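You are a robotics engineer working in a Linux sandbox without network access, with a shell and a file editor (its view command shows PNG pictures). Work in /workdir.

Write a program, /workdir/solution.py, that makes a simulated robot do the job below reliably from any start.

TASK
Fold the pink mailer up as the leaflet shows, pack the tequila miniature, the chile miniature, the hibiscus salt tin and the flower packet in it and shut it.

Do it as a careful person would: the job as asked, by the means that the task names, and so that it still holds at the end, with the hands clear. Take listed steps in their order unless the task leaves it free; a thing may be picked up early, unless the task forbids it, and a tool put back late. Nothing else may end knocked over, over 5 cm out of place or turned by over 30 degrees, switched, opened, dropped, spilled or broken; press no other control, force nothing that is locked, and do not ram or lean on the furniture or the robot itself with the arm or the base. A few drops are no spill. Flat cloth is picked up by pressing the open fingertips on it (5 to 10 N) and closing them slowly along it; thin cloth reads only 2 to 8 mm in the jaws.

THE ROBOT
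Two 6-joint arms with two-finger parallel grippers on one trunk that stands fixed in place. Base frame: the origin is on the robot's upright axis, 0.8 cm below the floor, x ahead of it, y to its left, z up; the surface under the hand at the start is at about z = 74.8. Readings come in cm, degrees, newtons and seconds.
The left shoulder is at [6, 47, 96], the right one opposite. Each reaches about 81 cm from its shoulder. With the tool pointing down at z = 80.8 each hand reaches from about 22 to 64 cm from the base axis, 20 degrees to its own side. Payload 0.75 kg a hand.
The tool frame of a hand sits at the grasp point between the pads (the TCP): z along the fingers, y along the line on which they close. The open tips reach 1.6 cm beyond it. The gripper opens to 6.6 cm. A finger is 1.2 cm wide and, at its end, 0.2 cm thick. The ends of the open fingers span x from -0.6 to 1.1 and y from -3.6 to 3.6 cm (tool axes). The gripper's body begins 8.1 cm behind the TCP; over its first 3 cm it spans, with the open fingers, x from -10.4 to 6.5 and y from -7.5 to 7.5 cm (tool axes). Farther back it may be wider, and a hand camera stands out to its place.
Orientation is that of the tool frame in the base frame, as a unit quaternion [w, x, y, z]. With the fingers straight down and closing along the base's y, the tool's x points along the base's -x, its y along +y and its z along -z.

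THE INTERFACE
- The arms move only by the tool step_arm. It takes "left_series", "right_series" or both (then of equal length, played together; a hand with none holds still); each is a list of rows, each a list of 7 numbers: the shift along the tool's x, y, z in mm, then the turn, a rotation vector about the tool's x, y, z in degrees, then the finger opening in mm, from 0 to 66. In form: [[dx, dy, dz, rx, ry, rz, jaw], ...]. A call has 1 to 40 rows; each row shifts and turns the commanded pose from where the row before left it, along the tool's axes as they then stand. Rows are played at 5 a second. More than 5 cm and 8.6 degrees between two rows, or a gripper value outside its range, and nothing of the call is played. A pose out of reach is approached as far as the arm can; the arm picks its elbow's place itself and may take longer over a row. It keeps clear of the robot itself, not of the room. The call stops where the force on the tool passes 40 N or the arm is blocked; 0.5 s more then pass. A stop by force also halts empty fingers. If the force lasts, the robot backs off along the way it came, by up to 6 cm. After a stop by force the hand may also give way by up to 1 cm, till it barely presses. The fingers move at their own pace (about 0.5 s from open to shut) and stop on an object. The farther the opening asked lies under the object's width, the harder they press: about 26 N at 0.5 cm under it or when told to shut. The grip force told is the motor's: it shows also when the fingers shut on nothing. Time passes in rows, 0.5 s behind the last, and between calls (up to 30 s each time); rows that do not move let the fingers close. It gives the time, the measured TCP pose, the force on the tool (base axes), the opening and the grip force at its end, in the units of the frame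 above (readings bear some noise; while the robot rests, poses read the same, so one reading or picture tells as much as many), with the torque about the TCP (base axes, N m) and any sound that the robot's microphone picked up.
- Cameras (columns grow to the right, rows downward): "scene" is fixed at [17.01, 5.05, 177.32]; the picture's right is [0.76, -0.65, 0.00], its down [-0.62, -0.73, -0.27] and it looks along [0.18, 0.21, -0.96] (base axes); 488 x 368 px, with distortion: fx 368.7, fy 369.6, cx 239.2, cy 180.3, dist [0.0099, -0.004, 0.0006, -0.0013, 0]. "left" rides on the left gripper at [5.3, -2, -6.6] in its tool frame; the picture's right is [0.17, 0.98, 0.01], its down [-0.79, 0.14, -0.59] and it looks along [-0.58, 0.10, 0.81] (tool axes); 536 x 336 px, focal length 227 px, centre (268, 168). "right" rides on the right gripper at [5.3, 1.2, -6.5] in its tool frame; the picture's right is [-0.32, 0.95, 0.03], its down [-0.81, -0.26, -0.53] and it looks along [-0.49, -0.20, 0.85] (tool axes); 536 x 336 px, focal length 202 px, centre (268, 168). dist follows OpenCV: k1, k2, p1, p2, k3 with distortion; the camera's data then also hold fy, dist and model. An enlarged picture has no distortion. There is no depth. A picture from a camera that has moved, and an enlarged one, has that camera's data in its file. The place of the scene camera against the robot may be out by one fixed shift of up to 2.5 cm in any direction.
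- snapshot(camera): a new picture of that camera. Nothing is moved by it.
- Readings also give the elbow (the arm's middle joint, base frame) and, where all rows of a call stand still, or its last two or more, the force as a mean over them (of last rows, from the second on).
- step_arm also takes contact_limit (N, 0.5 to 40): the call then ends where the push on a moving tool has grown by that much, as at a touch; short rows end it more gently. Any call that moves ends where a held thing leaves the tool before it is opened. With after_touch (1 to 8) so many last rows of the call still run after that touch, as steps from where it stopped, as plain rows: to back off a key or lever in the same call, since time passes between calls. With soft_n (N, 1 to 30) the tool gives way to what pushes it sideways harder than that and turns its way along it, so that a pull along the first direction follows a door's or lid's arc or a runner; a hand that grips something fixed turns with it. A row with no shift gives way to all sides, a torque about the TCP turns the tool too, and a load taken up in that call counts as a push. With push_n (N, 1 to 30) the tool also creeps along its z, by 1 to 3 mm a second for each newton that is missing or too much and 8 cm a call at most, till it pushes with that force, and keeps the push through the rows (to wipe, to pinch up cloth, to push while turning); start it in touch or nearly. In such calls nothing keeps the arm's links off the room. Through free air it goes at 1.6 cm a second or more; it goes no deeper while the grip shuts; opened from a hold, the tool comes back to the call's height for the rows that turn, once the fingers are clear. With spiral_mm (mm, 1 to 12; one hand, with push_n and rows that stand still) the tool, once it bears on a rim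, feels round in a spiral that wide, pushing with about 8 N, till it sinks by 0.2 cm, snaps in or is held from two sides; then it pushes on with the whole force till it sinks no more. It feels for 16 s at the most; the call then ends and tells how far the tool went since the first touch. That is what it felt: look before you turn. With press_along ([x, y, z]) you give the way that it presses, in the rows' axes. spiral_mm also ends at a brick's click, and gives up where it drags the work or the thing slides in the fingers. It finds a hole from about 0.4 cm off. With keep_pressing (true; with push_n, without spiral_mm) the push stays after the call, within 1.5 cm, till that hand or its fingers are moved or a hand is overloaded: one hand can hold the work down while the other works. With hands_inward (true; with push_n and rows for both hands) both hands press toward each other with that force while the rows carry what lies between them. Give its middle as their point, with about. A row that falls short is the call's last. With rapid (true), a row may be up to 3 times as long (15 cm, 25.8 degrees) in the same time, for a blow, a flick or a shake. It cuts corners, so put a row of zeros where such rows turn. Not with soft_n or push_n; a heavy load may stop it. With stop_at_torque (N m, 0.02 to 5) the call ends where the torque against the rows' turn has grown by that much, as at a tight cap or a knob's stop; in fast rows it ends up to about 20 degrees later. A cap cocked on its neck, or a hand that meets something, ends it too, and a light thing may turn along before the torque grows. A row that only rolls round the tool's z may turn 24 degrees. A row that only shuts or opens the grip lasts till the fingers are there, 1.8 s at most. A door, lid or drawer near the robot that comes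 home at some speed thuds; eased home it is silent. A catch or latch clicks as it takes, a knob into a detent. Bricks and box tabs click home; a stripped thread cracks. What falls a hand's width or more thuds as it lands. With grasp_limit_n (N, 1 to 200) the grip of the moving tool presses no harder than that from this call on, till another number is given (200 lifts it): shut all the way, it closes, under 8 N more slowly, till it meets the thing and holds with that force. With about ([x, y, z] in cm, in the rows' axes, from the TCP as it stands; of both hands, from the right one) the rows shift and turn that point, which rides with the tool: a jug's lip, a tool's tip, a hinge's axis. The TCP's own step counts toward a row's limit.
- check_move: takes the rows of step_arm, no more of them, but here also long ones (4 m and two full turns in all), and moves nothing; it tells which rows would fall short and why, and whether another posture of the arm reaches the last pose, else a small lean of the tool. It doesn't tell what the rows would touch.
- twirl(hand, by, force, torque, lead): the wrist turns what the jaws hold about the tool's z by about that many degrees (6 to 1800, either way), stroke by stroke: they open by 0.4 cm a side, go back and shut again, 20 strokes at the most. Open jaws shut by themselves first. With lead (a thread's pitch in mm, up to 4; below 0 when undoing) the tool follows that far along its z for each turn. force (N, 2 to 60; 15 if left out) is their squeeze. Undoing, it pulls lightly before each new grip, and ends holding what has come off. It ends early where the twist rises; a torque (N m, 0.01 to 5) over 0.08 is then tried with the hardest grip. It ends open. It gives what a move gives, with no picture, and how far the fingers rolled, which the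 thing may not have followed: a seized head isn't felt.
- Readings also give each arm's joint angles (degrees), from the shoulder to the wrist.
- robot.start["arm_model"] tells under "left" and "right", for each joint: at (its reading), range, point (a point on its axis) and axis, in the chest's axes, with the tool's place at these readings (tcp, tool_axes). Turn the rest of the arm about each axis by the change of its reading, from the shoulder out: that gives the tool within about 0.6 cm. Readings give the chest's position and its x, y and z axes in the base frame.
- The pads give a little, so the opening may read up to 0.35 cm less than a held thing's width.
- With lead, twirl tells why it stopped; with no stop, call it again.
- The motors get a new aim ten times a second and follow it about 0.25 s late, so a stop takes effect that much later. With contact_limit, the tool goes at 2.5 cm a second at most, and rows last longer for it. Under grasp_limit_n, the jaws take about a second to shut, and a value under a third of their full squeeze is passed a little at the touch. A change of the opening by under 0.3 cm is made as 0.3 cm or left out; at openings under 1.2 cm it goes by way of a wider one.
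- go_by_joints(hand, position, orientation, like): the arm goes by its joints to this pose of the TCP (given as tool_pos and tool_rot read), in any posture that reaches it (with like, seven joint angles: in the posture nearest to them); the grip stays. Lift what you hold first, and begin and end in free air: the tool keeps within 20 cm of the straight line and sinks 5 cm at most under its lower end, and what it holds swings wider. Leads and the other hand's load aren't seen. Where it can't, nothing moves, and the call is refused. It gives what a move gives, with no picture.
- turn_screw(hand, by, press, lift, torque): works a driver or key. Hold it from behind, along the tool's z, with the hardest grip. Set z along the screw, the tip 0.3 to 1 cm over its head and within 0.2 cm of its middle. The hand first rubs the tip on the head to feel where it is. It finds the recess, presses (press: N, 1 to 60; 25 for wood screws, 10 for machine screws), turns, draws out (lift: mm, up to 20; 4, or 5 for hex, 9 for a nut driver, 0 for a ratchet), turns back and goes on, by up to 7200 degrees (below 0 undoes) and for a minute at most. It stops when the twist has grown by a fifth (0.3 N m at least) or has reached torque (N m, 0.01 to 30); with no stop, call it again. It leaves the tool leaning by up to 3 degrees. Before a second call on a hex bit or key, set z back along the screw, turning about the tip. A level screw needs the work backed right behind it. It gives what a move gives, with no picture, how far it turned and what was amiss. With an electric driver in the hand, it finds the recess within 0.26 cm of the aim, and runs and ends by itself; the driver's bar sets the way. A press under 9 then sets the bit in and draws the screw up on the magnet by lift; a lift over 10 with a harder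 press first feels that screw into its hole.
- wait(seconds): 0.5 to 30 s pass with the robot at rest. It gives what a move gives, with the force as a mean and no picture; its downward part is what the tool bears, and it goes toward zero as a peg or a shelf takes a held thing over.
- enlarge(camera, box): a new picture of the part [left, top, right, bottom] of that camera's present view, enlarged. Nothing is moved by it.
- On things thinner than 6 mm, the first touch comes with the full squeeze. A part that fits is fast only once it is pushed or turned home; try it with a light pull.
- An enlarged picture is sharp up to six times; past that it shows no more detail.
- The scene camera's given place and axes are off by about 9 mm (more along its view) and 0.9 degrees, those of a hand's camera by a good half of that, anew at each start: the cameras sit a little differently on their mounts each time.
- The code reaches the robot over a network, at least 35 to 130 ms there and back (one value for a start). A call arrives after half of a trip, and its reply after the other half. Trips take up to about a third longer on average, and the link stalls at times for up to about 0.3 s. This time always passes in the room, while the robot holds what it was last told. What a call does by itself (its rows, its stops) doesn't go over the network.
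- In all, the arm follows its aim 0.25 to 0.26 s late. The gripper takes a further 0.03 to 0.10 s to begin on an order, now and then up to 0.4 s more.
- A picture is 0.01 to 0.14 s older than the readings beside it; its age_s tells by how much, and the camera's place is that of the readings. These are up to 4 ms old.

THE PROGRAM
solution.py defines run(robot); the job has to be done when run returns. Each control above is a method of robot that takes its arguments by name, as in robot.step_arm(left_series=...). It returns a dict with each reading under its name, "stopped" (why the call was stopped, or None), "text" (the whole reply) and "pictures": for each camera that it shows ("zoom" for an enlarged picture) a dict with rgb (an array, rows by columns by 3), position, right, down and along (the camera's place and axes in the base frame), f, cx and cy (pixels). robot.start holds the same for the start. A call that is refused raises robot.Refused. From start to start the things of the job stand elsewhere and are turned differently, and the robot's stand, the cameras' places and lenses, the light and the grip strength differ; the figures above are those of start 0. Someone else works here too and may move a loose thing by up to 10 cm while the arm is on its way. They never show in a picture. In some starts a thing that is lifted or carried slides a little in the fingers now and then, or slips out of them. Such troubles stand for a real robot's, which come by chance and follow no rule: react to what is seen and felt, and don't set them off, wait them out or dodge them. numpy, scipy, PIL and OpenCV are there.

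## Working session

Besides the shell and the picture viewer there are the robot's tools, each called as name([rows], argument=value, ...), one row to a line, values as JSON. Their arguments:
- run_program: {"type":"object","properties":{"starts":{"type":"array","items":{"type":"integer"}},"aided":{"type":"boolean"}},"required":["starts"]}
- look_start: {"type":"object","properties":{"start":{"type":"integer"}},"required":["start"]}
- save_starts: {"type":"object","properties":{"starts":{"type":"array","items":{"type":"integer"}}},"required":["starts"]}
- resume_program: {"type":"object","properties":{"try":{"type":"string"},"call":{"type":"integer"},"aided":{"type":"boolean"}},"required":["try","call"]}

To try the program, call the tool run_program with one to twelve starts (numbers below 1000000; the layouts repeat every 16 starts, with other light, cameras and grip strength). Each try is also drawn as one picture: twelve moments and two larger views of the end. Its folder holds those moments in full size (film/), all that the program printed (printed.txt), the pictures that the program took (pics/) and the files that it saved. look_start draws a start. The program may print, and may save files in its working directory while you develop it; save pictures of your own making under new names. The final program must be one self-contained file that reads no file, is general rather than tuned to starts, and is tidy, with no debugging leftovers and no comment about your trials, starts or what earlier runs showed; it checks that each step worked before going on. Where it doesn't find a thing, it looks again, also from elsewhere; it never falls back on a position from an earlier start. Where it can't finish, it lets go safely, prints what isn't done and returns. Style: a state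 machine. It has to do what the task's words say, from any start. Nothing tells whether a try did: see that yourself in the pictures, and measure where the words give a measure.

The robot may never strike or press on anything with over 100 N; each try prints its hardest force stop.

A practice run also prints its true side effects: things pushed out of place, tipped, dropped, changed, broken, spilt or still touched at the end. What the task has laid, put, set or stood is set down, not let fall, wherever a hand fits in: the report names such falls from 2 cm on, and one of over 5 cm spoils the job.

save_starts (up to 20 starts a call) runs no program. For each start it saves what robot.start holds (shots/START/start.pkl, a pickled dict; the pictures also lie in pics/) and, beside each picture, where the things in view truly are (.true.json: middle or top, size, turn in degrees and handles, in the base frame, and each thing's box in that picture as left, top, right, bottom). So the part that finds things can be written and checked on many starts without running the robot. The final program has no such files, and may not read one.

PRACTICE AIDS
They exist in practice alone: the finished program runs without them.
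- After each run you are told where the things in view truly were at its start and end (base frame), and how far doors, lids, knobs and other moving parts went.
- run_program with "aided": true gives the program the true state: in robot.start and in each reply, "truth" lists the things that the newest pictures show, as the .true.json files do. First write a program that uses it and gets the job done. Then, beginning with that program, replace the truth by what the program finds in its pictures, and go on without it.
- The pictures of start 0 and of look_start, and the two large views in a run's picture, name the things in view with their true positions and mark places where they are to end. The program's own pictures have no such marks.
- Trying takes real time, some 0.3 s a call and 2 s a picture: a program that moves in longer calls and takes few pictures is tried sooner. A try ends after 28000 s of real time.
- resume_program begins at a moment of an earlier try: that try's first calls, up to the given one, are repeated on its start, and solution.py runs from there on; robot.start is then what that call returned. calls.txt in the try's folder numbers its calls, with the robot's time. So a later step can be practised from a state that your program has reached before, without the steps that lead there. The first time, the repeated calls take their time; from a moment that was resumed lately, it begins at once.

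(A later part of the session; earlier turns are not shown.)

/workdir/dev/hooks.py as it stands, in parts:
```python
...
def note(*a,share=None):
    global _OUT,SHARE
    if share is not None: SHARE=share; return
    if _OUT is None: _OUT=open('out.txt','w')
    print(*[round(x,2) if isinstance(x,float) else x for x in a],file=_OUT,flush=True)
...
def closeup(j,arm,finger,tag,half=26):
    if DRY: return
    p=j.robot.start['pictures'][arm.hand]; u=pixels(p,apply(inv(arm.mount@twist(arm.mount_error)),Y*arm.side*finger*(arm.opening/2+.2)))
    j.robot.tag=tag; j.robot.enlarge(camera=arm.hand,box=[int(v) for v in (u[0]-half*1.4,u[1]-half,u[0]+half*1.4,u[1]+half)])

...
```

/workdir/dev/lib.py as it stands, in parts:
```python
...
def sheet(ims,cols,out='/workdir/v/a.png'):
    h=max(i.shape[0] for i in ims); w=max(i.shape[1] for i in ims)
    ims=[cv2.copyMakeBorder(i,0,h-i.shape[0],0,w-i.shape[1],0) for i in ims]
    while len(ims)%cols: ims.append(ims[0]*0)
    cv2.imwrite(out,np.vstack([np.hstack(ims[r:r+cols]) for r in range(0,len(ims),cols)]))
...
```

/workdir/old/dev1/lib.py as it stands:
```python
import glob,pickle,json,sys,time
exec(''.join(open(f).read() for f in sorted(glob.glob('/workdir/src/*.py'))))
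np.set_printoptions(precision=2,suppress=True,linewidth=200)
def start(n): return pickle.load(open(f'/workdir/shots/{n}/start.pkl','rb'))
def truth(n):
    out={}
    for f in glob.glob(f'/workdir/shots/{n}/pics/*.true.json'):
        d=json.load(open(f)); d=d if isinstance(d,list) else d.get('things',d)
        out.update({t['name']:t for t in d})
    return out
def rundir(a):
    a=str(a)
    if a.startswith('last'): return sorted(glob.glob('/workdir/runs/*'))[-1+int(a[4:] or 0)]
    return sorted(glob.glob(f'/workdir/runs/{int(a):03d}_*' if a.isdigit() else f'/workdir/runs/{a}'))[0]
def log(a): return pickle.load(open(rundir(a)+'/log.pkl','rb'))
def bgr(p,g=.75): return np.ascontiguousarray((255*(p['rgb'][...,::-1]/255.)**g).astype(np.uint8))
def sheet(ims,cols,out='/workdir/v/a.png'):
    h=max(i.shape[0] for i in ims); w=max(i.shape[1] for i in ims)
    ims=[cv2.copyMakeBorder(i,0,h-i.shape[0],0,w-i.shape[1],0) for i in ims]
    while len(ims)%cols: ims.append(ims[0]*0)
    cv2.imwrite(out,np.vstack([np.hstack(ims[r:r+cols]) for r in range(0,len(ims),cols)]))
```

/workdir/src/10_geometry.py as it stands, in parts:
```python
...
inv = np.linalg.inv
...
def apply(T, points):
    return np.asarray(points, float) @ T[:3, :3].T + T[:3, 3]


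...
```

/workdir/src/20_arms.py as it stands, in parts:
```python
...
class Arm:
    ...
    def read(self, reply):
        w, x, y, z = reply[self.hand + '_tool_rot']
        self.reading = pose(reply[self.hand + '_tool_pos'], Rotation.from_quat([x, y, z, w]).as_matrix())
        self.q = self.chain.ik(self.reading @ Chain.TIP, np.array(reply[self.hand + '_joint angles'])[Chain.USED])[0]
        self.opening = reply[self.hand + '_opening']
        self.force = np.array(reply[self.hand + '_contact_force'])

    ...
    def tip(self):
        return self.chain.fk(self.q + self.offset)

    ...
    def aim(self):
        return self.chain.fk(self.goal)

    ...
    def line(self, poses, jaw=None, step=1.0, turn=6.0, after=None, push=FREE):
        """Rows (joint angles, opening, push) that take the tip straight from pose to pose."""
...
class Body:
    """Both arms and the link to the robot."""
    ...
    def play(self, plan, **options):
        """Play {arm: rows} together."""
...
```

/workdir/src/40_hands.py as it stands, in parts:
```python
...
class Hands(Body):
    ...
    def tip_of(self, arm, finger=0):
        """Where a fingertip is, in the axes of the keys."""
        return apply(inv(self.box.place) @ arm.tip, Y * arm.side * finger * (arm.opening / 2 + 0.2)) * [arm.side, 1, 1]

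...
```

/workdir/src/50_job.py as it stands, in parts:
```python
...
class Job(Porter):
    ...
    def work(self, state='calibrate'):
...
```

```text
truly, at the start (base frame, cm): pink mailer middle [48.4, 13.1, 73.4], turned 38.0 degrees; tequila miniature middle [31.2, -11.7, 74.1], turned 154.0 degrees; pink mailer inside top [48.1, 13.5, 73.5], turned 38.0 degrees; chile miniature middle [51.3, 44.7, 74.1], turned -52.0 degrees; hibiscus salt tin middle [51.3, -16.3, 74.1], turned -93.0 degrees; flower packet middle [36.2, 45.8, 74.1], turned 24.0 degrees; pink mailer left inner wall middle [32.9, 1.0, 73.4], turned to 0.0 degrees (shut 90.0, open 0.0); pink mailer left wall top middle [35.5, 3.1, 73.4], turned to 0.0 degrees (shut 90.0, open 0.0); pink mailer left front ear middle [44.3, -1.3, 73.4], turned to -0.0 degrees (shut 90.0, open 0.0); pink mailer left outer wall middle [38.2, 5.2, 73.4], turned to -0.0 degrees (shut 90.0, open 0.0); pink mailer left back ear middle [33.4, 12.6, 73.4], turned to 0.0 degrees (shut 90.0, open 0.0); pink mailer right lid wing middle [46.0, 33.9, 73.4], turned to 0.0 degrees (shut 90.0, open 0.0); pink mailer tuck flap middle [32.2, 33.7, 73.4], turned to -0.0 degrees (shut 90.0, open 0.0); pink mailer front wall middle [53.9, 6.1, 73.4], turned to 0.0 degrees (shut 90.0, open 0.0); pink mailer lid middle [37.4, 27.1, 73.4], turned to -0.0 degrees (shut 90.0, open 0.0); pink mailer right back ear middle [52.5, 27.6, 73.4], turned to 0.0 degrees (shut 90.0, open 0.0)
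truly, at the end (base frame, cm): pink mailer middle [37.6, 6.8, 73.4], turned -98.0 degrees; pink mailer left wall top middle [38.9, 16.3, 79.5], turned to 86.7 degrees (shut 90.0, open 0.0); pink mailer right wall top middle [36.3, -2.6, 79.5], turned to 83.8 degrees (shut 90.0, open 0.0); pink mailer left outer wall middle [39.0, 16.6, 76.4], turned to 89.6 degrees (shut 90.0, open 0.0); pink mailer left lid wing middle [38.9, 15.5, 77.0], turned to 89.0 degrees (shut 90.0, open 0.0); pink mailer left inner wall middle [38.9, 15.9, 76.5], turned to 92.6 degrees (shut 90.0, open 0.0); pink mailer right front ear middle [33.0, -2.1, 76.3], turned to 89.5 degrees (shut 90.0, open 0.0); pink mailer right outer wall middle [36.3, -2.9, 76.4], turned to 89.6 degrees (shut 90.0, open 0.0); pink mailer right lid wing middle [36.5, -1.8, 77.0], turned to 89.0 degrees (shut 90.0, open 0.0); pink mailer right inner wall middle [36.4, -2.2, 76.5], turned to 95.5 degrees (shut 90.0, open 0.0); vodka bottle middle [42.9, -56.2, 91.6], turned -156.0 degrees
truly, parts that move: pink mailer left inner wall turns from 90 (shut) to 0 (open) degrees: 0 at the start, 0 to 106.9 on the way, 92.6 at the end; pink mailer left wall top turns from 90 (shut) to 0 (open) degrees: 0 at the start, -0.6 to 99.2 on the way, 86.7 at the end; pink mailer left front ear turns from 90 (shut) to 0 (open) degrees: -0 at the start, -10.9 to 144.7 on the way, 89.5 at the end; pink mailer left outer wall turns from 90 (shut) to 0 (open) degrees: -0 at the start, -0 to 90.4 on the way, 89.6 at the end; pink mailer left back ear turns from 90 (shut) to 0 (open) degrees: 0 at the start, -16.2 to 145.4 on the way, 89.5 at the end; pink mailer right lid wing turns from 90 (shut) to 0 (open) degrees: 0 at the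 start, -0.3 to 90.3 on the way, 89 at the end; pink mailer tuck flap turns from 90 (shut) to 0 (open) degrees: -0 at the start, -11.3 to 124 on the way, 88.3 at the end; pink mailer front wall turns from 90 (shut) to 0 (open) degrees: 0 at the start, 0 to 141.5 on the way, 89.3 at the end

start 270: the program ran to its end; ended at 1026 s after 590 calls; force stops 0; side effects: none; picture: runs/100_start270/film.png
truly, at the start (base frame, cm): pink mailer middle [34.9, 19.8, 74.2], turned -85.0 degrees; tequila miniature middle [38.5, -9.8, 74.9], turned -103.0 degrees; pink mailer inside top [35.3, 19.8, 74.3], turned -85.0 degrees; chile miniature middle [27.8, -14.3, 74.9], turned 0.0 degrees; hibiscus salt tin middle [51.9, 41.4, 75.0], turned 97.0 degrees; flower packet middle [33.3, 49.5, 75.0], turned 95.0 degrees; pink mailer right inner wall middle [36.5, 0.3, 74.2], turned to 0.0 degrees (shut 90.0, open 0.0); pink mailer right wall top middle [36.2, 3.6, 74.2], turned to 0.0 degrees (shut 90.0, open 0.0); pink mailer right outer wall middle [36.0, 7.0, 74.2], turned to -0.0 degrees (shut 90.0, open 0.0); pink mailer left inner wall middle [33.3, 39.4, 74.2], turned to 0.0 degrees (shut 90.0, open 0.0); pink mailer right front ear middle [27.1, 7.0, 74.2], turned to -0.0 degrees (shut 90.0, open 0.0); pink mailer left wall top middle [33.6, 36.0, 74.2], turned to 0.0 degrees (shut 90.0, open 0.0); pink mailer right back ear middle [44.7, 8.5, 74.2], turned to 0.0 degrees (shut 90.0, open 0.0); pink mailer left outer wall middle [33.9, 32.7, 74.2], turned to -0.0 degrees (shut 90.0, open 0.0); pink mailer left back ear middle [42.7, 32.6, 74.2], turned to 0.0 degrees (shut 90.0, open 0.0); pink mailer left lid wing middle [51.8, 32.2, 74.2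], turned to 0.0 degrees (shut 90.0, open 0.0)
truly, at the end (base frame, cm): pink mailer middle [37.7, 7.2, 74.2], turned -96.0 degrees; pink mailer left wall top middle [38.6, 16.7, 80.3], turned to 80.0 degrees (shut 90.0, open 0.0); pink mailer right wall top middle [36.7, -2.3, 80.3], turned to 87.0 degrees (shut 90.0, open 0.0); pink mailer left outer wall middle [38.6, 17.0, 77.3], turned to 89.6 degrees (shut 90.0, open 0.0); pink mailer right outer wall middle [36.7, -2.6, 77.3], turned to 89.6 degrees (shut 90.0, open 0.0); pink mailer left inner wall middle [38.6, 16.3, 77.4], turned to 99.2 degrees (shut 90.0, open 0.0); pink mailer right lid wing middle [36.8, -1.5, 77.8], turned to 89.0 degrees (shut 90.0, open 0.0); pink mailer right inner wall middle [36.8, -1.9, 77.3], turned to 92.3 degrees (shut 90.0, open 0.0); vodka bottle middle [48.6, -53.7, 93.6], turned -95.0 degrees; pink mailer lid middle [37.7, 7.2, 80.0], turned to 91.1 degrees (shut 90.0, open 0.0)
truly, parts that move: pink mailer right inner wall turns from 90 (shut) to 0 (open) degrees: 0 at the start, 0 to 107.8 on the way, 92.3 at the end; pink mailer right wall top turns from 90 (shut) to 0 (open) degrees: 0 at the start, 0 to 98.2 on the way, 87 at the end; pink mailer right outer wall turns from 90 (shut) to 0 (open) degrees: -0 at the start, -0 to 90.4 on the way, 89.6 at the end; pink mailer left inner wall turns from 90 (shut) to 0 (open) degrees: 0 at the start, 0 to 110.1 on the way, 99.2 at the end; pink mailer right front ear turns from 90 (shut) to 0 (open) degrees: -0 at the start, -13.3 to 152.4 on the way, 89.5 at the end; pink mailer left wall top turns from 90 (shut) to 0 (open) degrees: 0 at the start, 0 to 98.4 on the way, 80 at the end; pink mailer right back ear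 turns from 90 (shut) to 0 (open) degrees: 0 at the start, -14 to 142.7 on the way, 89.5 at the end; pink mailer left outer wall turns from 90 (shut) to 0 (open) degrees: -0 at the start, -0 to 90.4 on the way, 89.6 at the end

start 271: the program ran to its end; ended at 1036 s after 598 calls; force stops 0; side effects: none; picture: runs/100_start271/film.png
truly, at the start (base frame, cm): pink mailer middle [29.7, 21.7, 73.9], turned -90.0 degrees; tequila miniature middle [26.6, 51.1, 74.7], turned -84.0 degrees; pink mailer inside top [30.1, 21.7, 74.0], turned -90.0 degrees; chile miniature middle [33.6, -13.4, 74.7], turned -150.0 degrees; hibiscus salt tin middle [50.9, 48.4, 74.6], turned 25.0 degrees; flower packet middle [23.0, -11.1, 74.6], turned -52.0 degrees; pink mailer right inner wall middle [29.5, 2.1, 73.9], turned to 0.0 degrees (shut 90.0, open 0.0); pink mailer right wall top middle [29.6, 5.4, 73.9], turned to 0.0 degrees (shut 90.0, open 0.0); pink mailer right outer wall middle [29.6, 8.8, 73.9], turned to -0.0 degrees (shut 90.0, open 0.0); pink mailer right front ear middle [20.8, 9.6, 73.9], turned to -0.0 degrees (shut 90.0, open 0.0); pink mailer right back ear middle [38.4, 9.5, 73.9], turned to 0.0 degrees (shut 90.0, open 0.0); pink mailer right lid wing middle [47.4, 10.6, 73.9], turned to 0.0 degrees (shut 90.0, open 0.0); pink mailer front wall middle [20.8, 21.8, 73.9], turned to 0.0 degrees (shut 90.0, open 0.0); pink mailer back wall middle [38.6, 21.6, 73.9], turned to -0.0 degrees (shut 90.0, open 0.0); pink mailer left wall top middle [29.8, 38.0, 73.9], turned to 0.0 degrees (shut 90.0, open 0.0); pink mailer left inner wall middle [29.8, 41.3, 73.9], turned to 0.0 degrees (shut 90.0, open 0.0)
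truly, at the end (base frame, cm): pink mailer middle [37.3, 6.9, 73.9], turned -93.0 degrees; vodka bottle middle [42.5, -48.1, 92.0], turned -125.0 degrees; dry vermouth bottle middle [56.2, -44.3, 111.7], turned -110.0 degrees; pink mailer left wall top middle [37.8, 16.4, 80.0], turned to 82.9 degrees (shut 90.0, open 0.0); pink mailer right wall top middle [36.7, -2.6, 80.0], turned to 88.4 degrees (shut 90.0, open 0.0); pink mailer left outer wall middle [37.8, 16.7, 76.9], turned to 89.6 degrees (shut 90.0, open 0.0); pink mailer left front ear middle [34.5, 16.6, 76.8], turned to 89.5 degrees (shut 90.0, open 0.0); pink mailer left lid wing middle [37.8, 15.6, 77.5], turned to 89.0 degrees (shut 90.0, open 0.0); pink mailer left inner wall middle [37.8, 16.0, 77.1], turned to 96.4 degrees (shut 90.0, open 0.0); pink mailer right outer wall middle [36.7, -3.0, 76.9], turned to 89.5 degrees (shut 90.0, open 0.0); pink mailer right lid wing middle [36.8, -1.9, 77.5], turned to 89.0 degrees (shut 90.0, open 0.0); pink mailer right inner wall middle [36.8, -2.3, 77.0], turned to 90.9 degrees (shut 90.0, open 0.0); pink mailer lid middle [37.3, 6.9, 79.7], turned to 91.1 degrees (shut 90.0, open 0.0)
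truly, parts that move: pink mailer right inner wall turns from 90 (shut) to 0 (open) degrees: 0 at the start, 0 to 101 on the way, 90.9 at the end; pink mailer right wall top turns from 90 (shut) to 0 (open) degrees: 0 at the start, 0 to 96.3 on the way, 88.4 at the end; pink mailer right outer wall turns from 90 (shut) to 0 (open) degrees: -0 at the start, -0 to 90.4 on the way, 89.5 at the end; pink mailer right front ear turns from 90 (shut) to 0 (open) degrees: -0 at the start, -12.7 to 152.6 on the way, 89.5 at the end; pink mailer right back ear turns from 90 (shut) to 0 (open) degrees: 0 at the start, -18.4 to 140.8 on the way, 89.5 at the end; pink mailer right lid wing turns from 90 (shut) to 0 (open) degrees: 0 at the start, 0 to 91.1 on the way, 89 at the end; pink mailer front wall turns from 90 (shut) to 0 (open) degrees: 0 at the start, 0 to 142.4 on the way, 89.2 at the end; pink mailer back wall turns from 90 (shut) to 0 (open) degrees: -0 at the start, -0 to 144.1 on the way, 91.2 at the end
```

```bash
cd /workdir && ls runs/100_start260; ls runs/100_start260/film; ls runs/100_start260/pics | tail -60 | tr '\n' ' '; cat /tmp/s.py
```

```text
calls.txt
film
film.png
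pics
printed.txt
solution.py
00_0s.png
01_28s.png
02_82s.png
03_117s.png
04_179s.png
05_230s.png
06_320s.png
07_421s.png
08_592s.png
09_736s.png
10_973s.png
11_1053s.png
549_zoom.json 549_zoom.png 550_left.json 550_left.png 551_right.json 551_right.png 554_zoom.json 554_zoom.png 555_left.json 555_left.png 556_right.json 556_right.png 561_zoom.json 561_zoom.png 562_left.json 562_left.png 563_right.json 563_right.png 565_zoom.json 565_zoom.png 566_left.json 566_left.png 567_right.json 567_right.png 572_zoom.json 572_zoom.png 573_left.json 573_left.png 574_right.json 574_right.png 584_zoom.json 584_zoom.png 585_left.json 585_left.png 586_right.json 586_right.png 594_zoom.json 594_zoom.png 595_left.json 595_left.png 596_right.json 596_right.png 601_zoom.json 601_zoom.png 602_left.json 602_left.png 603_right.json 603_right.png 610_zoom.json 610_zoom.png 611_left.json 611_left.png 612_right.json 612_right.png 622_zoom.json 622_zoom.png 623_left.json 623_left.png 624_right.json 624_right.png exec(open('/workdir/dev/lib.py').read())
ims=[]
for n in sys.argv[2:]:
    im=cv2.imread(f'/workdir/runs/{sys.argv[1]}/pics/{n}.png'); im=(255*(im/255.)**.75).astype(np.uint8); k=min(420/im.shape[1],300/im.shape[0]); im=cv2.resize(im,None,fx=k,fy=k,interpolation=cv2.INTER_AREA); cv2.putText(im,n,(3,13),0,.45,(0,255,255),1); ims.append(im)
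sheet(ims,3)
```

View /workdir/runs/100_start265/film.png

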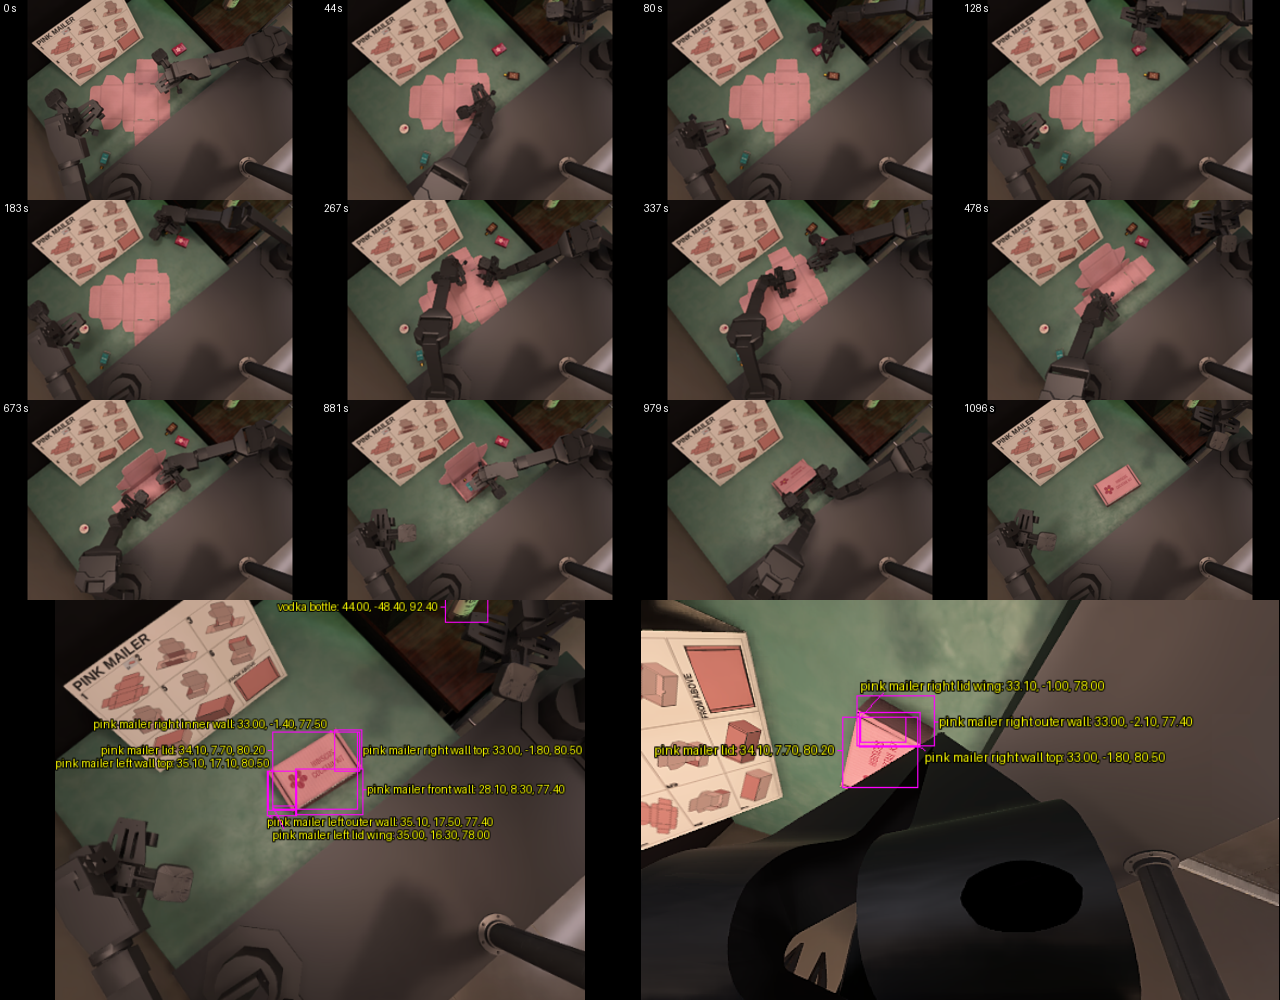

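```bash
cd /workdir && cat > dev/inside.py <<'E'
exec(open('/workdir/dev/lib.py').read())
import glob
ims=[]
for d in sorted(glob.glob('/workdir/runs/%s_*'%sys.argv[1])):
    z=sorted(glob.glob(d+'/pics/*_zoom.png'))
    im=cv2.imread(z[-int(sys.argv[2])]); im=(255*(im/255.)**.7).astype(np.uint8); k=min(330/im.shape[1],260/im.shape[0]); im=cv2.resize(im,None,fx=k,fy=k,interpolation=cv2.INTER_AREA); cv2.putText(im,d[-3:],(3,13),0,.5,(0,255,255),1); ims.append(im)
sheet(ims,4)
E
python3 dev/inside.py 100 9; grep -n "def sheet" -A8 dev/lib.py
```

```text
17:def sheet(ims,cols,out='/workdir/v/a.png'):
18-    h=max(i.shape[0] for i in ims); w=max(i.shape[1] for i in ims)
19-    ims=[cv2.copyMakeBorder(i,0,h-i.shape[0],0,w-i.shape[1],0) for i in ims]
20-    while len(ims)%cols: ims.append(ims[0]*0)
21-    cv2.imwrite(out,np.vstack([np.hstack(ims[r:r+cols]) for r in range(0,len(ims),cols)]))
22-def ck(a,n=None):
23-    f=sorted(glob.glob(rundir(a)+'/ck_*.pkl'),key=lambda p:int(p.split('_')[-1][:-4])); return pickle.load(open(f[-1] if n is None else rundir(a)+f'/ck_{n}.pkl','rb'))
24-def cam_of(e): return e['fix']@camera_pose(e['pic']) if e['cam']=='scene' else e['arms'][e['cam']]['camera']
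25-class Rb: pass
```

View /workdir/v/a.png

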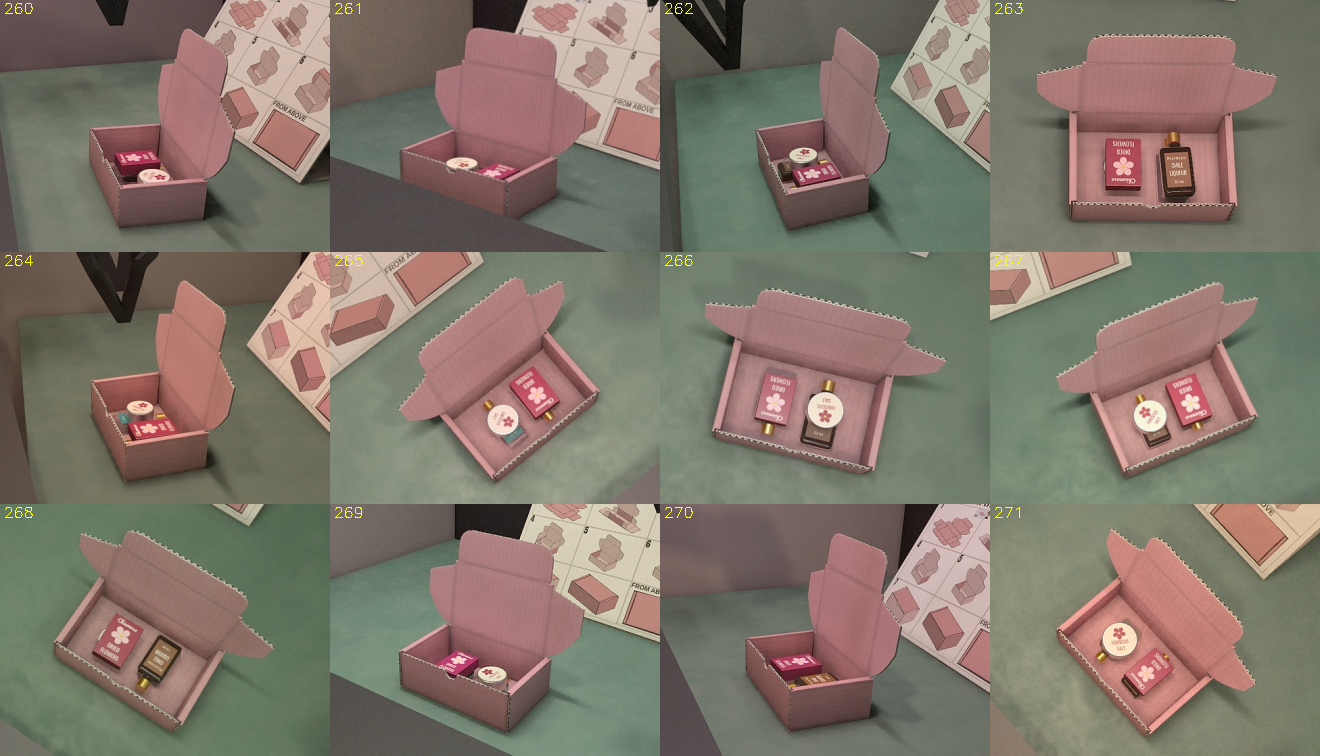

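```bash
cd /workdir && cat src/20_arms.py; cat dev/hooks.py dev/x30.py dev/x31.py mk.sh
```

```text
# ---------------------------------------------------------------- the arms

FREE = np.zeros(3)
STIFFNESS = vec(65, 350, 300, 50, 70, 15)    # N m per radian
REST = {'left': vec(8, -15, 105, 0, 88, 0), 'right': vec(52, -15, 100, 0, 88, 0)}

# Balls (x, y, z, radius) that fill a finger and the rest of a hand, from the point between the fingertips.
FINGER = np.array([(side * x, y, z, r) for side in (-1, 1) for x, y, z, r in (
    (0.3, 0.2, -0.3, 0.3), (0.5, 0.4, -1.2, 0.5), (0.75, 0.7, -2.5, 0.7), (1.1, 1.1, -4.1, 0.9), (1.5, 1.4, -6, 1.1), (1.8, 1.3, -8, 1.3))])
PALM = np.array([(x, y, -11.2, 1.7) for x in (-1.9, 1.6) for y in (-6, -3, 0, 3, 6)]
                + [(-5, 0, -14, 2), (-8.4, 0, -13, 2.7), (-10.2, 0, -14.8, 2.6), (0, 0, -15, 3.6), (0, 0, -18.5, 3.2)])
LENS = np.array([(0, 0, -0.5, 1.4), (-0.5, 0, -3, 1.8)])
LIMBS = 12                                                  # balls along the forearm and the upper arm
STEM = vec(11, 10.4, 8.4, 7, 6, 5.5, 5.5, 5.5, 5.5, 5.5)    # radii of balls from the arm's foot to its elbow


class Arm:
    """One arm: its calibration, what it was last told and where it is."""

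    def __init__(self, hand, start):
        self.hand = hand
        self.side = -1 if hand == 'left' else 1
        self.chain = Chain(start['arm_model'][hand], np.array(start['chest position']))
        self.shoulder = self.chain.points[1]
        self.offset = np.zeros(6)                             # true joint angles less read ones
        self.mount_error = np.zeros(6)
        self.play = vec(0.25, 0.62, 0.42, 0.22, 0.15, 0.3)    # how far friction holds a joint back
        self.bias = vec(0, -0.3, 0.05, 0.1, -0.1, -0.05)      # how far it sags
        self.lead = np.zeros(6)                               # share of the play taken up, -1 to 1
        self.push = FREE
        self.jaw = 6.6
        self.duty = None                                      # the row by which it holds the mailer
        self.ground = 0                                       # how far above its known height it last felt the table
        self.read(start)
        self.mount = inv(self.chain.fk(self.q)) @ camera_pose(start['pictures'][hand])
        self.resync(self.reading)

    def read(self, reply):
        w, x, y, z = reply[self.hand + '_tool_rot']
        self.reading = pose(reply[self.hand + '_tool_pos'], Rotation.from_quat([x, y, z, w]).as_matrix())
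        self.q = self.chain.ik(self.reading @ Chain.TIP, np.array(reply[self.hand + '_joint angles'])[Chain.USED])[0]
        self.opening = reply[self.hand + '_opening']
        self.force = np.array(reply[self.hand + '_contact_force'])

    def resync(self, told):
        self.told, self.goal = told, self.q + self.offset
        self.lead, self.push = np.zeros(6), FREE

    @property
    def tip(self):
        return self.chain.fk(self.q + self.offset)

    @property
    def aim(self):
        return self.chain.fk(self.goal)

    @property
    def parked(self):
        return abs(self.goal - REST[self.hand])[:5].max() < 2

    def stay(self):
        self.duty = self.goal, self.jaw, self.push

    def camera(self, picture, q=None):
        q = self.q if q is None else q
        return self.chain.fk(q + self.offset) @ inv(self.chain.fk(q)) @ camera_pose(picture) @ twist(self.mount_error)

    def balls(self, q, jaw):
        """Centres and radii of balls that fill the fingers, the hand and the arm."""
        F, _, joints = self.chain.links(q)
        finger = FINGER + [0, jaw / 2, 0, 0]
        hand = np.vstack([finger, finger * [1, -1, 1, 1], PALM, LENS + [*self.mount[:3, 3], 0]])
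        limbs = np.vstack([np.linspace(joints[4], joints[2], 8), np.linspace(joints[2], joints[1], 7)[1:5]])
        return np.vstack([apply(F, hand[:, :3]), limbs]), np.r_[hand[:, 3], np.full(len(limbs), 3.4)]

    def stem(self, q):
        return np.vstack([self.shoulder - 12 * Z, self.shoulder - 7 * Z, np.linspace(self.shoulder, self.chain.links(q)[2][2], 8)])

    def strain(self, q):
        """How far beyond q the joints must be told to go for the tip to push with self.push."""
        F, axes, points = self.chain.links(q)
        return np.degrees(np.cross(axes, F[:3, 3] - points) @ self.push / 100 / STIFFNESS)

    def solve(self, T):
        """Joint angles for T with the elbow up and the wrist bent its usual way, or None."""
        q = vec(self.side * heading(T[:3, 3] - 21 * T[:3, 2] - self.shoulder), 20, 90, 0, 60, 0)
        for forearm in (0, 100, -100):
            q[3], q[5] = forearm, 0
            roll = np.clip(self.side * heading(self.chain.fk(q)[:3, :3].T @ T[:3, 0]), -160, 160)
            for q[5] in (roll, -roll):
                solution, miss = self.chain.ik(T, q)
                if miss < 0.05 and solution[4] > 0:
                    return solution
        return None

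    def reach(self, T, near=None):
        """Joint angles for T; where the arm is too short for it, the hand leans toward the shoulder."""
        across = unit(np.cross(T[:3, 3] - self.shoulder, Z))
        for lean in np.arange(0, 13, 1.5):
            S = pose(T[:3, 3], rot(across * lean) @ T[:3, :3])
            q, miss = (self.solve(S), 0) if near is None else self.chain.ik(S, near)
            if q is not None and miss < 0.2:
                return q
        raise Trouble('the %s hand cannot reach %s' % (self.hand, np.round(T[:3, 3], 1)))

    def line(self, poses, jaw=None, step=1.0, turn=6.0, after=None, push=FREE):
        """Rows (joint angles, opening, push) that take the tip straight from pose to pose."""
        q, opening = after[-1][:2] if after else (self.goal, self.jaw)
        rows, at = list(after or []), self.chain.fk(q)
        for T in poses:
            for S in between(at, T, step, turn):
                q = self.reach(S, q)
                rows.append((q, opening if jaw is None else jaw, push))
            at = T
        return rows

    def swing(self, q, jaw=None, after=None):
        """Rows that take the joints evenly to q."""
        q0, opening = after[-1][:2] if after else (self.goal, self.jaw)
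        marks = [self.chain.fk(q0 + (q - q0) * t) for t in np.linspace(0, 1, 9)]
        steps = np.array([untwist(inv(a) @ b) for a, b in zip(marks, marks[1:])])
        n = max(1, math.ceil(8 * max(norm(steps[:, :3], axis=1).max() / 3, norm(steps[:, 3:], axis=1).max() / 7.5)))
        return list(after or []) + [(q0 + (q - q0) * t, opening if jaw is None else jaw, FREE) for t in np.arange(1, n + 1) / n]

    def targets(self, rows):
        """The poses to ask for so that friction and sag leave the joints on the rows."""
        out = []
        for q, jaw, push in rows:
            self.lead = np.clip(self.lead + 5 * (q - self.goal) / self.play, np.minimum(-1, self.lead), np.maximum(1, self.lead))
            self.goal, self.jaw, self.push = q, jaw, push
            out.append((self.chain.fk(q - self.offset + self.bias + self.lead * self.play + self.strain(q)) @ inv(Chain.TIP), jaw))
        return out


def row(step, jaw):
    return [float(v) for v in (*step[:3] * 10, *step[3:], min(66, max(0, jaw * 10)))]


def last_row(reply):
    return int(re.search(r'row (\d+)', reply['text'])[1])


def approached(hand, poses, reply):
    """The commanded pose after a call through these poses that ended at a row out of reach."""
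    before, after = poses[last_row(reply) - 1], poses[last_row(reply)]
    step = untwist(inv(before) @ after)
    short = re.search(hand + r' hand out of reach.*short by ([\d.]+) cm and ([\d.]+)', reply['text'])
    share = max(float(short[1]) / (norm(step[:3]) + 0.01), float(short[2]) / (norm(step[3:]) + 0.1)) if short else 0
    return before @ twist(step * max(0, 1 - share))


class Body:
    """Both arms and the link to the robot."""

    def __init__(self, robot):
        self.robot = robot
        self.left, self.right = self.arms = [Arm(hand, robot.start) for hand in HANDS]
        self.heard, self.load = '', None

    def take(self, reply):
        for arm in self.arms:
            arm.read(reply)
        self.heard += reply['text']

    def play(self, plan, **options):
        """Play {arm: rows} together."""
        count = max(len(rows) for rows in plan.values())
        targets = {arm: arm.targets(plan[arm] + plan[arm][-1:] * (count - len(plan[arm]))) if arm in plan else [(arm.told, arm.jaw)] * count
                   for arm in self.arms}
        moving, done = list(plan), 0
        while done < count:
            series, told, ends = {arm: [] for arm in moving}, {arm: [arm.told] for arm in moving}, []
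            for i in range(done, count):
                parts = max(len(between(arm.told, targets[arm][i][0], 4.8, 8.4)) for arm in moving)
                if len(ends) + parts > 40:
                    break
                ends += [i] * (parts - 1) + [i + 1]
                for arm in moving:
                    T, jaw = targets[arm][i]
                    for left in range(parts, 0, -1):
                        step = untwist(inv(arm.told) @ T) / left
                        arm.told = arm.told @ twist(step)
                        series[arm].append(row(step, jaw))
                        told[arm].append(arm.told)
            reply = self.robot.step_arm(**{arm.hand + '_series': rows for arm, rows in series.items()}, **options)
            self.take(reply)
            stop, done = reply['stopped'], ends[-1]
            if stop and 'left the tool' in stop and not self.dropped():
                moving, done = self.arms, max(0, ends[last_row(reply) - 1] - 1)
                for arm in self.arms:
                    arm.told = arm.reading
            elif stop:
                for arm in self.arms:
                    arm.resync(arm.reading)
                raise Trouble(stop)
            elif 'out of reach' in reply['text']:
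                for arm in moving:
                    arm.resync(approached(arm.hand, told[arm], reply))
                raise Trouble('a pose is out of reach')

    def dropped(self):
        """Whether a hand that was carrying an item has lost it."""
        if self.load:
            self.wait(1.5)
        return self.load and self.load.opening < 3.2

    def move(self, arm, *poses, jaw=None, step=1.0, turn=6.0, push=FREE, **options):
        self.play({arm: arm.line(poses, jaw, step, turn, push=push)}, **options)

    def grip(self, arm, jaw, **options):
        self.play({arm: [(arm.goal, jaw, arm.push)] * 2}, **options)

    def relax(self, arm):
        """Stop pushing: tell the arm to stay where it is."""
        arm.goal, arm.lead, arm.duty = arm.q + arm.offset, np.zeros(6), None
        self.play({arm: [(arm.goal, arm.jaw, FREE)] * 2})

    def settle(self, arm):
        """In free air: make good what friction has kept the joints from doing."""
        for _ in range(3):
            if norm(arm.tip[:3, 3] - arm.aim[:3, 3]) < 0.15:
                break
            miss = (arm.goal - arm.offset - arm.q) / arm.play
            onward = np.clip(arm.lead + 0.8 * miss, -1.8, 1.8)
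            arm.lead = np.where(miss * arm.lead > 0, onward, np.clip(arm.lead + 5 * miss, -1, 1))
            self.play({arm: [(arm.goal, arm.jaw, FREE)]})

    def wait(self, seconds):
        self.take(self.robot.wait(seconds=seconds))

    def picture(self, camera):
        return self.robot.snapshot(camera=camera)['pictures'][camera]

# ---- development only
import pickle, os, time, traceback, glob
np.set_printoptions(precision=2,suppress=True,linewidth=220)
_OUT=None; LOG=[]; DRY=False
def note(*a,share=None):
    global _OUT,SHARE
    if share is not None: SHARE=share; return
    if _OUT is None: _OUT=open('out.txt','w')
    print(*[round(x,2) if isinstance(x,float) else x for x in a],file=_OUT,flush=True)
class Spy:
    def __init__(s,robot): s.r=robot; s.start=robot.start; s.Refused=robot.Refused; s.n=0; s.truth={}; s.fresh={}; s.clock=0; s.tag=''; s.job=None; s.eat(robot.start)
    def eat(s,r):
        s.clock=r.get('clock',s.clock); s.fresh={t['name'].replace('pink mailer ',''):t for t in r.get('truth') or []}; s.truth.update(s.fresh)
    def __getattr__(s,name):
        def call(**k):
            s.n+=1; r=getattr(s.r,name)(**k); s.eat(r)
            for l in r['text'].split('\n'):
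                if ('reach' in l or not l.startswith(('left','right','clock','chest','stops so','hardest'))) and name not in('snapshot','enlarge','check_move') : note('   >>',s.n,l)
            for c,p in (r.get('pictures') or {}).items():
                j=s.job; cam=k.get('camera',c)
                LOG.append(dict(tag=f'{s.tag} #{s.n}',cam=cam,pic=p,truth=dict(s.fresh),box=(j.box.place,dict(j.box.angles)) if hasattr(j,'box') else None,fix=getattr(j,'scene_fix',None),
                   arms={a.hand:dict(q=a.q+a.offset,tip=a.tip,opening=a.opening,camera=a.camera(p) if a.hand==cam else None) for a in j.arms}))
            return r
        return call
def short(n): return ''.join(w[0] for w in n.split()).upper() if n!='lid' else 'LID'
def angles(j): return ' '.join(f"{short(n)}={t['now']:.0f}" for n,t in sorted(j.robot.fresh.items()) if 'now' in t and abs(t['now'])>=1)
def state(j,tag=''):
    B=inv(j.box.place); t=j.robot.fresh.get('pink mailer')
    note(f'[{j.robot.n} {j.robot.clock:.0f}s] {tag}:',*[f"{a.hand[0]} {apply(B,a.tip[:3,3]).round(1)} e{(B[:3,:3]@(a.tip[:3,3]-a.aim[:3,3])).round(1)}" for a in j.arms if abs(a.goal-REST[a.hand]).max()>8],'|',angles(j),'|',*((t['centre'],t['yaw'],t['tilt']) if t else ()))
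def peek(j,tag,cams=('scene',),at=(0,3,4),half=25):
    old=j.robot.tag; j.robot.tag=tag; fresh={}
    for c in cams:
        if c=='scene':
            sc=j.robot.start['pictures']['scene']; C=inv(j.scene_fix@camera_pose(sc)); p=apply(C@j.box.place,at); u=pixels(sc,p); w=half*sc['f']/p[2]
            j.robot.enlarge(camera='scene',box=[int(v) for v in np.clip([u[0]-w,u[1]-w*.75,u[0]+w,u[1]+w*.75],0,[488,368,488,368])])
        else: j.robot.snapshot(camera=c)
        fresh.update(j.robot.fresh)
    j.robot.fresh=fresh; state(j,tag); j.robot.tag=old
def keep(j,name):
    d=dict(j.__dict__); r=d.pop('robot'); arms=[dict(a.__dict__,chain=None) for a in d.pop('arms')]; d['load']=None; d['worker']=getattr(d.get('worker'),'hand','right'); d.pop('left'); d.pop('right'); d['box']=(j.box.place,j.box.angles); d['items']=[i.__dict__ for i in j.items]; d['room']=j.room.__dict__
    pickle.dump((d,arms,r.start,name),open(f'ck_{r.n}.pkl','wb')); note(f'=== {name} at call {r.n}, {r.clock:.0f}s, cpu {time.process_time():.0f}')
    if name==STOP: raise KeyboardInterrupt('stop')
def old_room(d):
    i=3 if len(d['low'])==4 else 2
    return Room(d['turn'],d['near'],d['right'],d['left'],(heading(d['axes'][i][:,0]),d['low'][i,0],d['high'][i,0]))
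def restore(robot,path):
    d,arms,start,name=pickle.load(open(path,'rb')); now=robot.start; robot.start=start; robot.n=int(path.split('_')[-1][:-4])
    j=Job(robot); j.__dict__.update(d); j.box=Mailer(*j.box) if isinstance(j.box,tuple) else Mailer(j.box)
    j.room=old_room(d['room']); j.items=things()
    for i,s in zip(j.items,d['items']): i.__dict__.update(s)
    for a,s in zip(j.arms,arms):
        s.pop('chain'); a.__dict__.update(s)
        if 'duty' not in s and a.push[2]<-5: a.stay()
    j.worker=getattr(j,d.get('worker','right'))
    if 'locked' not in d: j.locked=[n for h in HANDS if j.box.angles[h+' inner wall']>75 for n in OPEN_BOX if not n.startswith(HANDS[h=='left'])]
    if name!='explore': j.choose_spots()
    return j,name
def run(robot):
    robot=Spy(robot)
    try:
        j,name=restore(robot,RESUME) if RESUME else (Job(robot),'calibrate')
        robot.job=j; experiment(j,name)
    except (Exception, KeyboardInterrupt): note(traceback.format_exc())
    finally:
        for e in LOG: e['pic']=dict(e['pic'])
        pickle.dump(LOG,open('log.pkl','wb')); pickle.dump(MOT,open('mot.pkl','wb'))
PIV={'front wall':(0,-5.9),'back wall':(0,5.9),'left outer wall':(-9.87,0),'right outer wall':(9.87,0)}
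FLAT={'left wall top':(-15.93,0),'right wall top':(15.93,0),'left inner wall':(-16.62,0),'right inner wall':(16.62,0)}
def true_box(T):
    m=T['pink mailer']; P=[((0,0),m['centre'])]+[(p,T[n]['pivot']) for n,p in PIV.items() if n in T]
    P+=[(p,T[n]['pivot']) for n,p in FLAT.items() if n in T and T[n]['pivot'][2]<m['centre'][2]+.6]
    ax=[(n,heading(T[n]['axis'])) for n in T if 'axis' in T[n] and (n in PIV or n in FLAT or n in('lid','tuck flap'))]
    def f(x):
        B=flat_pose(x[0],x[1],0,x[2])
        return np.r_[np.concatenate([(apply(B,(*a,0))-b)[:2] for a,b in P])/.03,(x[2]-m['yaw'])/.3,[wrap(x[2]-h,90)/.3 for n,h in ax[:1]]]
    x=least_squares(f,[*m['centre'][:2],m['yaw']]).x
    return flat_pose(x[0],x[1],0,x[2])
def see_truth(j,tag='see',cams=('scene',)):
    peek(j,tag,cams); T=true_box(j.robot.fresh)
    if not hasattr(j,'bridge'): j.bridge=j.box.place@inv(T)
    j.box=j.box.moved(j.bridge@T).bent({n:t['now'] for n,t in j.robot.fresh.items() if 'now' in t})
def closeup(j,arm,finger,tag,half=26):
    if DRY: return
    p=j.robot.start['pictures'][arm.hand]; u=pixels(p,apply(inv(arm.mount@twist(arm.mount_error)),Y*arm.side*finger*(arm.opening/2+.2)))
    j.robot.tag=tag; j.robot.enlarge(camera=arm.hand,box=[int(v) for v in (u[0]-half*1.4,u[1]-half,u[0]+half*1.4,u[1]+half)])

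MOT=[]
_take=Body.take
def take(self,reply):
    q0=[a.q for a in self.arms]; _take(self,reply)
    MOT.append([dict(n=self.robot.n,q0=p,q=a.q,cmd=a.chain.ik(a.told@Chain.TIP,a.q)[0],goal=a.goal-a.offset,lead=a.lead,bias=a.bias,play=a.play,push=a.push,force=a.force,torque=reply[a.hand+'_torque']) for a,p in zip(self.arms,q0)])
Body.take=take
FIRST=None
def experiment(j,name):
    j.work(name)
STOP='explore'
#!/bin/bash
# mk.sh experiment.py [run call]
cd /workdir; { cat src/*.py dev/hooks.py dev/common.py dev/$1; if [ -n "$2" ]; then echo "RESUME='$(ls -d /workdir/runs/$2 /workdir/runs/$2* 2>/dev/null | head -1)/ck_$3.pkl'"; else echo "RESUME=None"; fi; } > solution.py; python3 -m py_compile solution.py
```

```bash
cd /workdir && cat dev/common.py dev/forces.py; ls runs/099_start250 | grep -v ck_; python3 dev/forces.py 30 99 | cut -c1-220 | head -30
```

```text
_look=Sight.look
def look(j,loose=(),held=(),slack=1):
    named={**dict(held),**dict(loose)}
    if DRY: j.box=j.box.bent(named); return
    import sys; tag=sys._getframe(1).f_code.co_name; j.robot.tag=tag; n0=len(LOG); was=j.box; j.box=j.box.bent(named)
    try: _look(j,loose,held,slack)
    finally:
        j.robot.tag=''; fresh={}; err=''; A=j.box.angles
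        for e in LOG[n0:]: fresh.update(e['truth']); e.update(look=n0,moved=dict(loose),slack=slack,locked=list(j.locked),fit=(j.box.place,dict(A)))
        if 'pink mailer' in fresh:
            T=true_box(fresh)
            if not hasattr(j,'bridge'): j.bridge=was.place@inv(T)
            j.real={**getattr(j,'real',was.angles),**{n:t['now'] for n,t in fresh.items() if 'now' in t}}
            for e in LOG[n0:]: e.update(true=(j.bridge@T,dict(j.real)))
            e=untwist(inv(j.bridge@T)@j.box.place); err=f'| err {e[0]:+.2f} {e[1]:+.2f} {e[5]:+.1f} '+' '.join(f'{short(n)}{v-j.real[n]:+.0f}' for n,v in A.items() if abs(v-j.real[n])>(3 if n in loose else 6) and n not in j.locked)
        ch=' '.join(f"{short(n)}={v:.0f}" for n,v in A.items() if n in named or abs(v-was.angles[n])>=4)
        note(f'[{j.robot.n}] {tag}:',ch,'|',untwist(inv(was.place)@j.box.place)[[0,1,5]].round(1),f'{SHARE:.2f}',err)
Job.look=look
STOP=None
def experiment(j,name):
    j.work(globals().get('FIRST') or name)
exec(open('/workdir/dev/lib.py').read())
import re
for r in runs_of(*sys.argv[2:]):
    M=pickle.load(open(rundir(r)+'/mot.pkl','rb')); S=[(int(n),s) for s,n in re.findall(r'=== (\w+) at call (\d+)',open(rundir(r)+'/out.txt').read())]; out={}
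    for ms in M:
        for h,m in zip('LR',ms):
            f=norm(m['force'])
            if f>float(sys.argv[1]):
                k=h+' '+([s for n,s in S if n<m['n']] or ['cal'])[-1]; out[k]=max(out.get(k,(0,)),(round(f),m['n']))
    print(r,out)
calls.txt
film
film.png
log.pkl
mot.pkl
out.txt
pics
printed.txt
solution.py
099_start248 {'L front_wall': (32, 205), 'R raise_side': (36, 344)}
099_start249 {}
099_start250 {}
099_start251 {'L front_wall': (30, 254)}
099_start252 {'L front_wall': (33, 212)}
099_start253 {}
099_start254 {'L front_wall': (30, 199)}
099_start255 {}
099_start256 {'R front_wall': (31, 243)}
099_start257 {'L front_wall': (32, 182)}
099_start258 {'L front_wall': (37, 219), 'L back_wall': (32, 258), 'L raise_side': (33, 424)}
099_start259 {'L front_wall': (34, 175)}
```

```bash
cd /workdir && cat > dev/x40.py <<'E'
FIRST=None
STOP='lift_lid'
_move=Body.move
def move(self,arm,*poses,**k):
    import sys
    if sys._getframe(1).f_code.co_name!='leave_slot': return _move(self,arm,*poses,**k)
    rows=arm.line(poses,None,k.get('step',1.0),k.get('turn',6))
    B=inv(self.box.place)[:3,:3]
    note('  start',self.tip_of(arm),B@arm.force,'x',B@arm.tip[:3,0])
    for i,r in enumerate(rows):
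        self.play({arm:[r]})
        note('   row',i+1,'tip',apply(inv(self.box.place),arm.tip[:3,3]),'aim',apply(inv(self.box.place),arm.aim[:3,3]),'lean',np.degrees(np.arccos(-arm.tip[2,2])),'F',B@arm.force,'R',B@self.right.force,arm.opening)
        if i in (0,4,6,8,10,14): closeup(self,arm,0,'row%d'%(i+1),40)
Body.move=move
def experiment(j,name):
    j.work(name)
E
grep "===" runs/099_start250/out.txt | head; grep "===" runs/099_start256/out.txt | head -8; ./mk.sh x40.py 099_start250 107
```

```text
=== explore at call 41, 100s, cpu 12
=== clear at call 63, 134s, cpu 16
=== clear at call 107, 196s, cpu 26
=== place at call 107, 196s, cpu 26
=== lift_lid at call 149, 258s, cpu 29
=== front_wall at call 180, 300s, cpu 31
=== back_wall at call 213, 349s, cpu 37
=== turn at call 237, 426s, cpu 48
=== turn at call 258, 450s, cpu 50
=== front_ear at call 261, 450s, cpu 50
=== explore at call 42, 97s, cpu 11
=== clear at call 64, 141s, cpu 17
=== clear at call 83, 176s, cpu 23
=== clear at call 101, 201s, cpu 25
=== clear at call 122, 234s, cpu 26
=== place at call 122, 234s, cpu 27
=== lift_lid at call 169, 302s, cpu 31
=== front_wall at call 195, 338s, cpu 32
```

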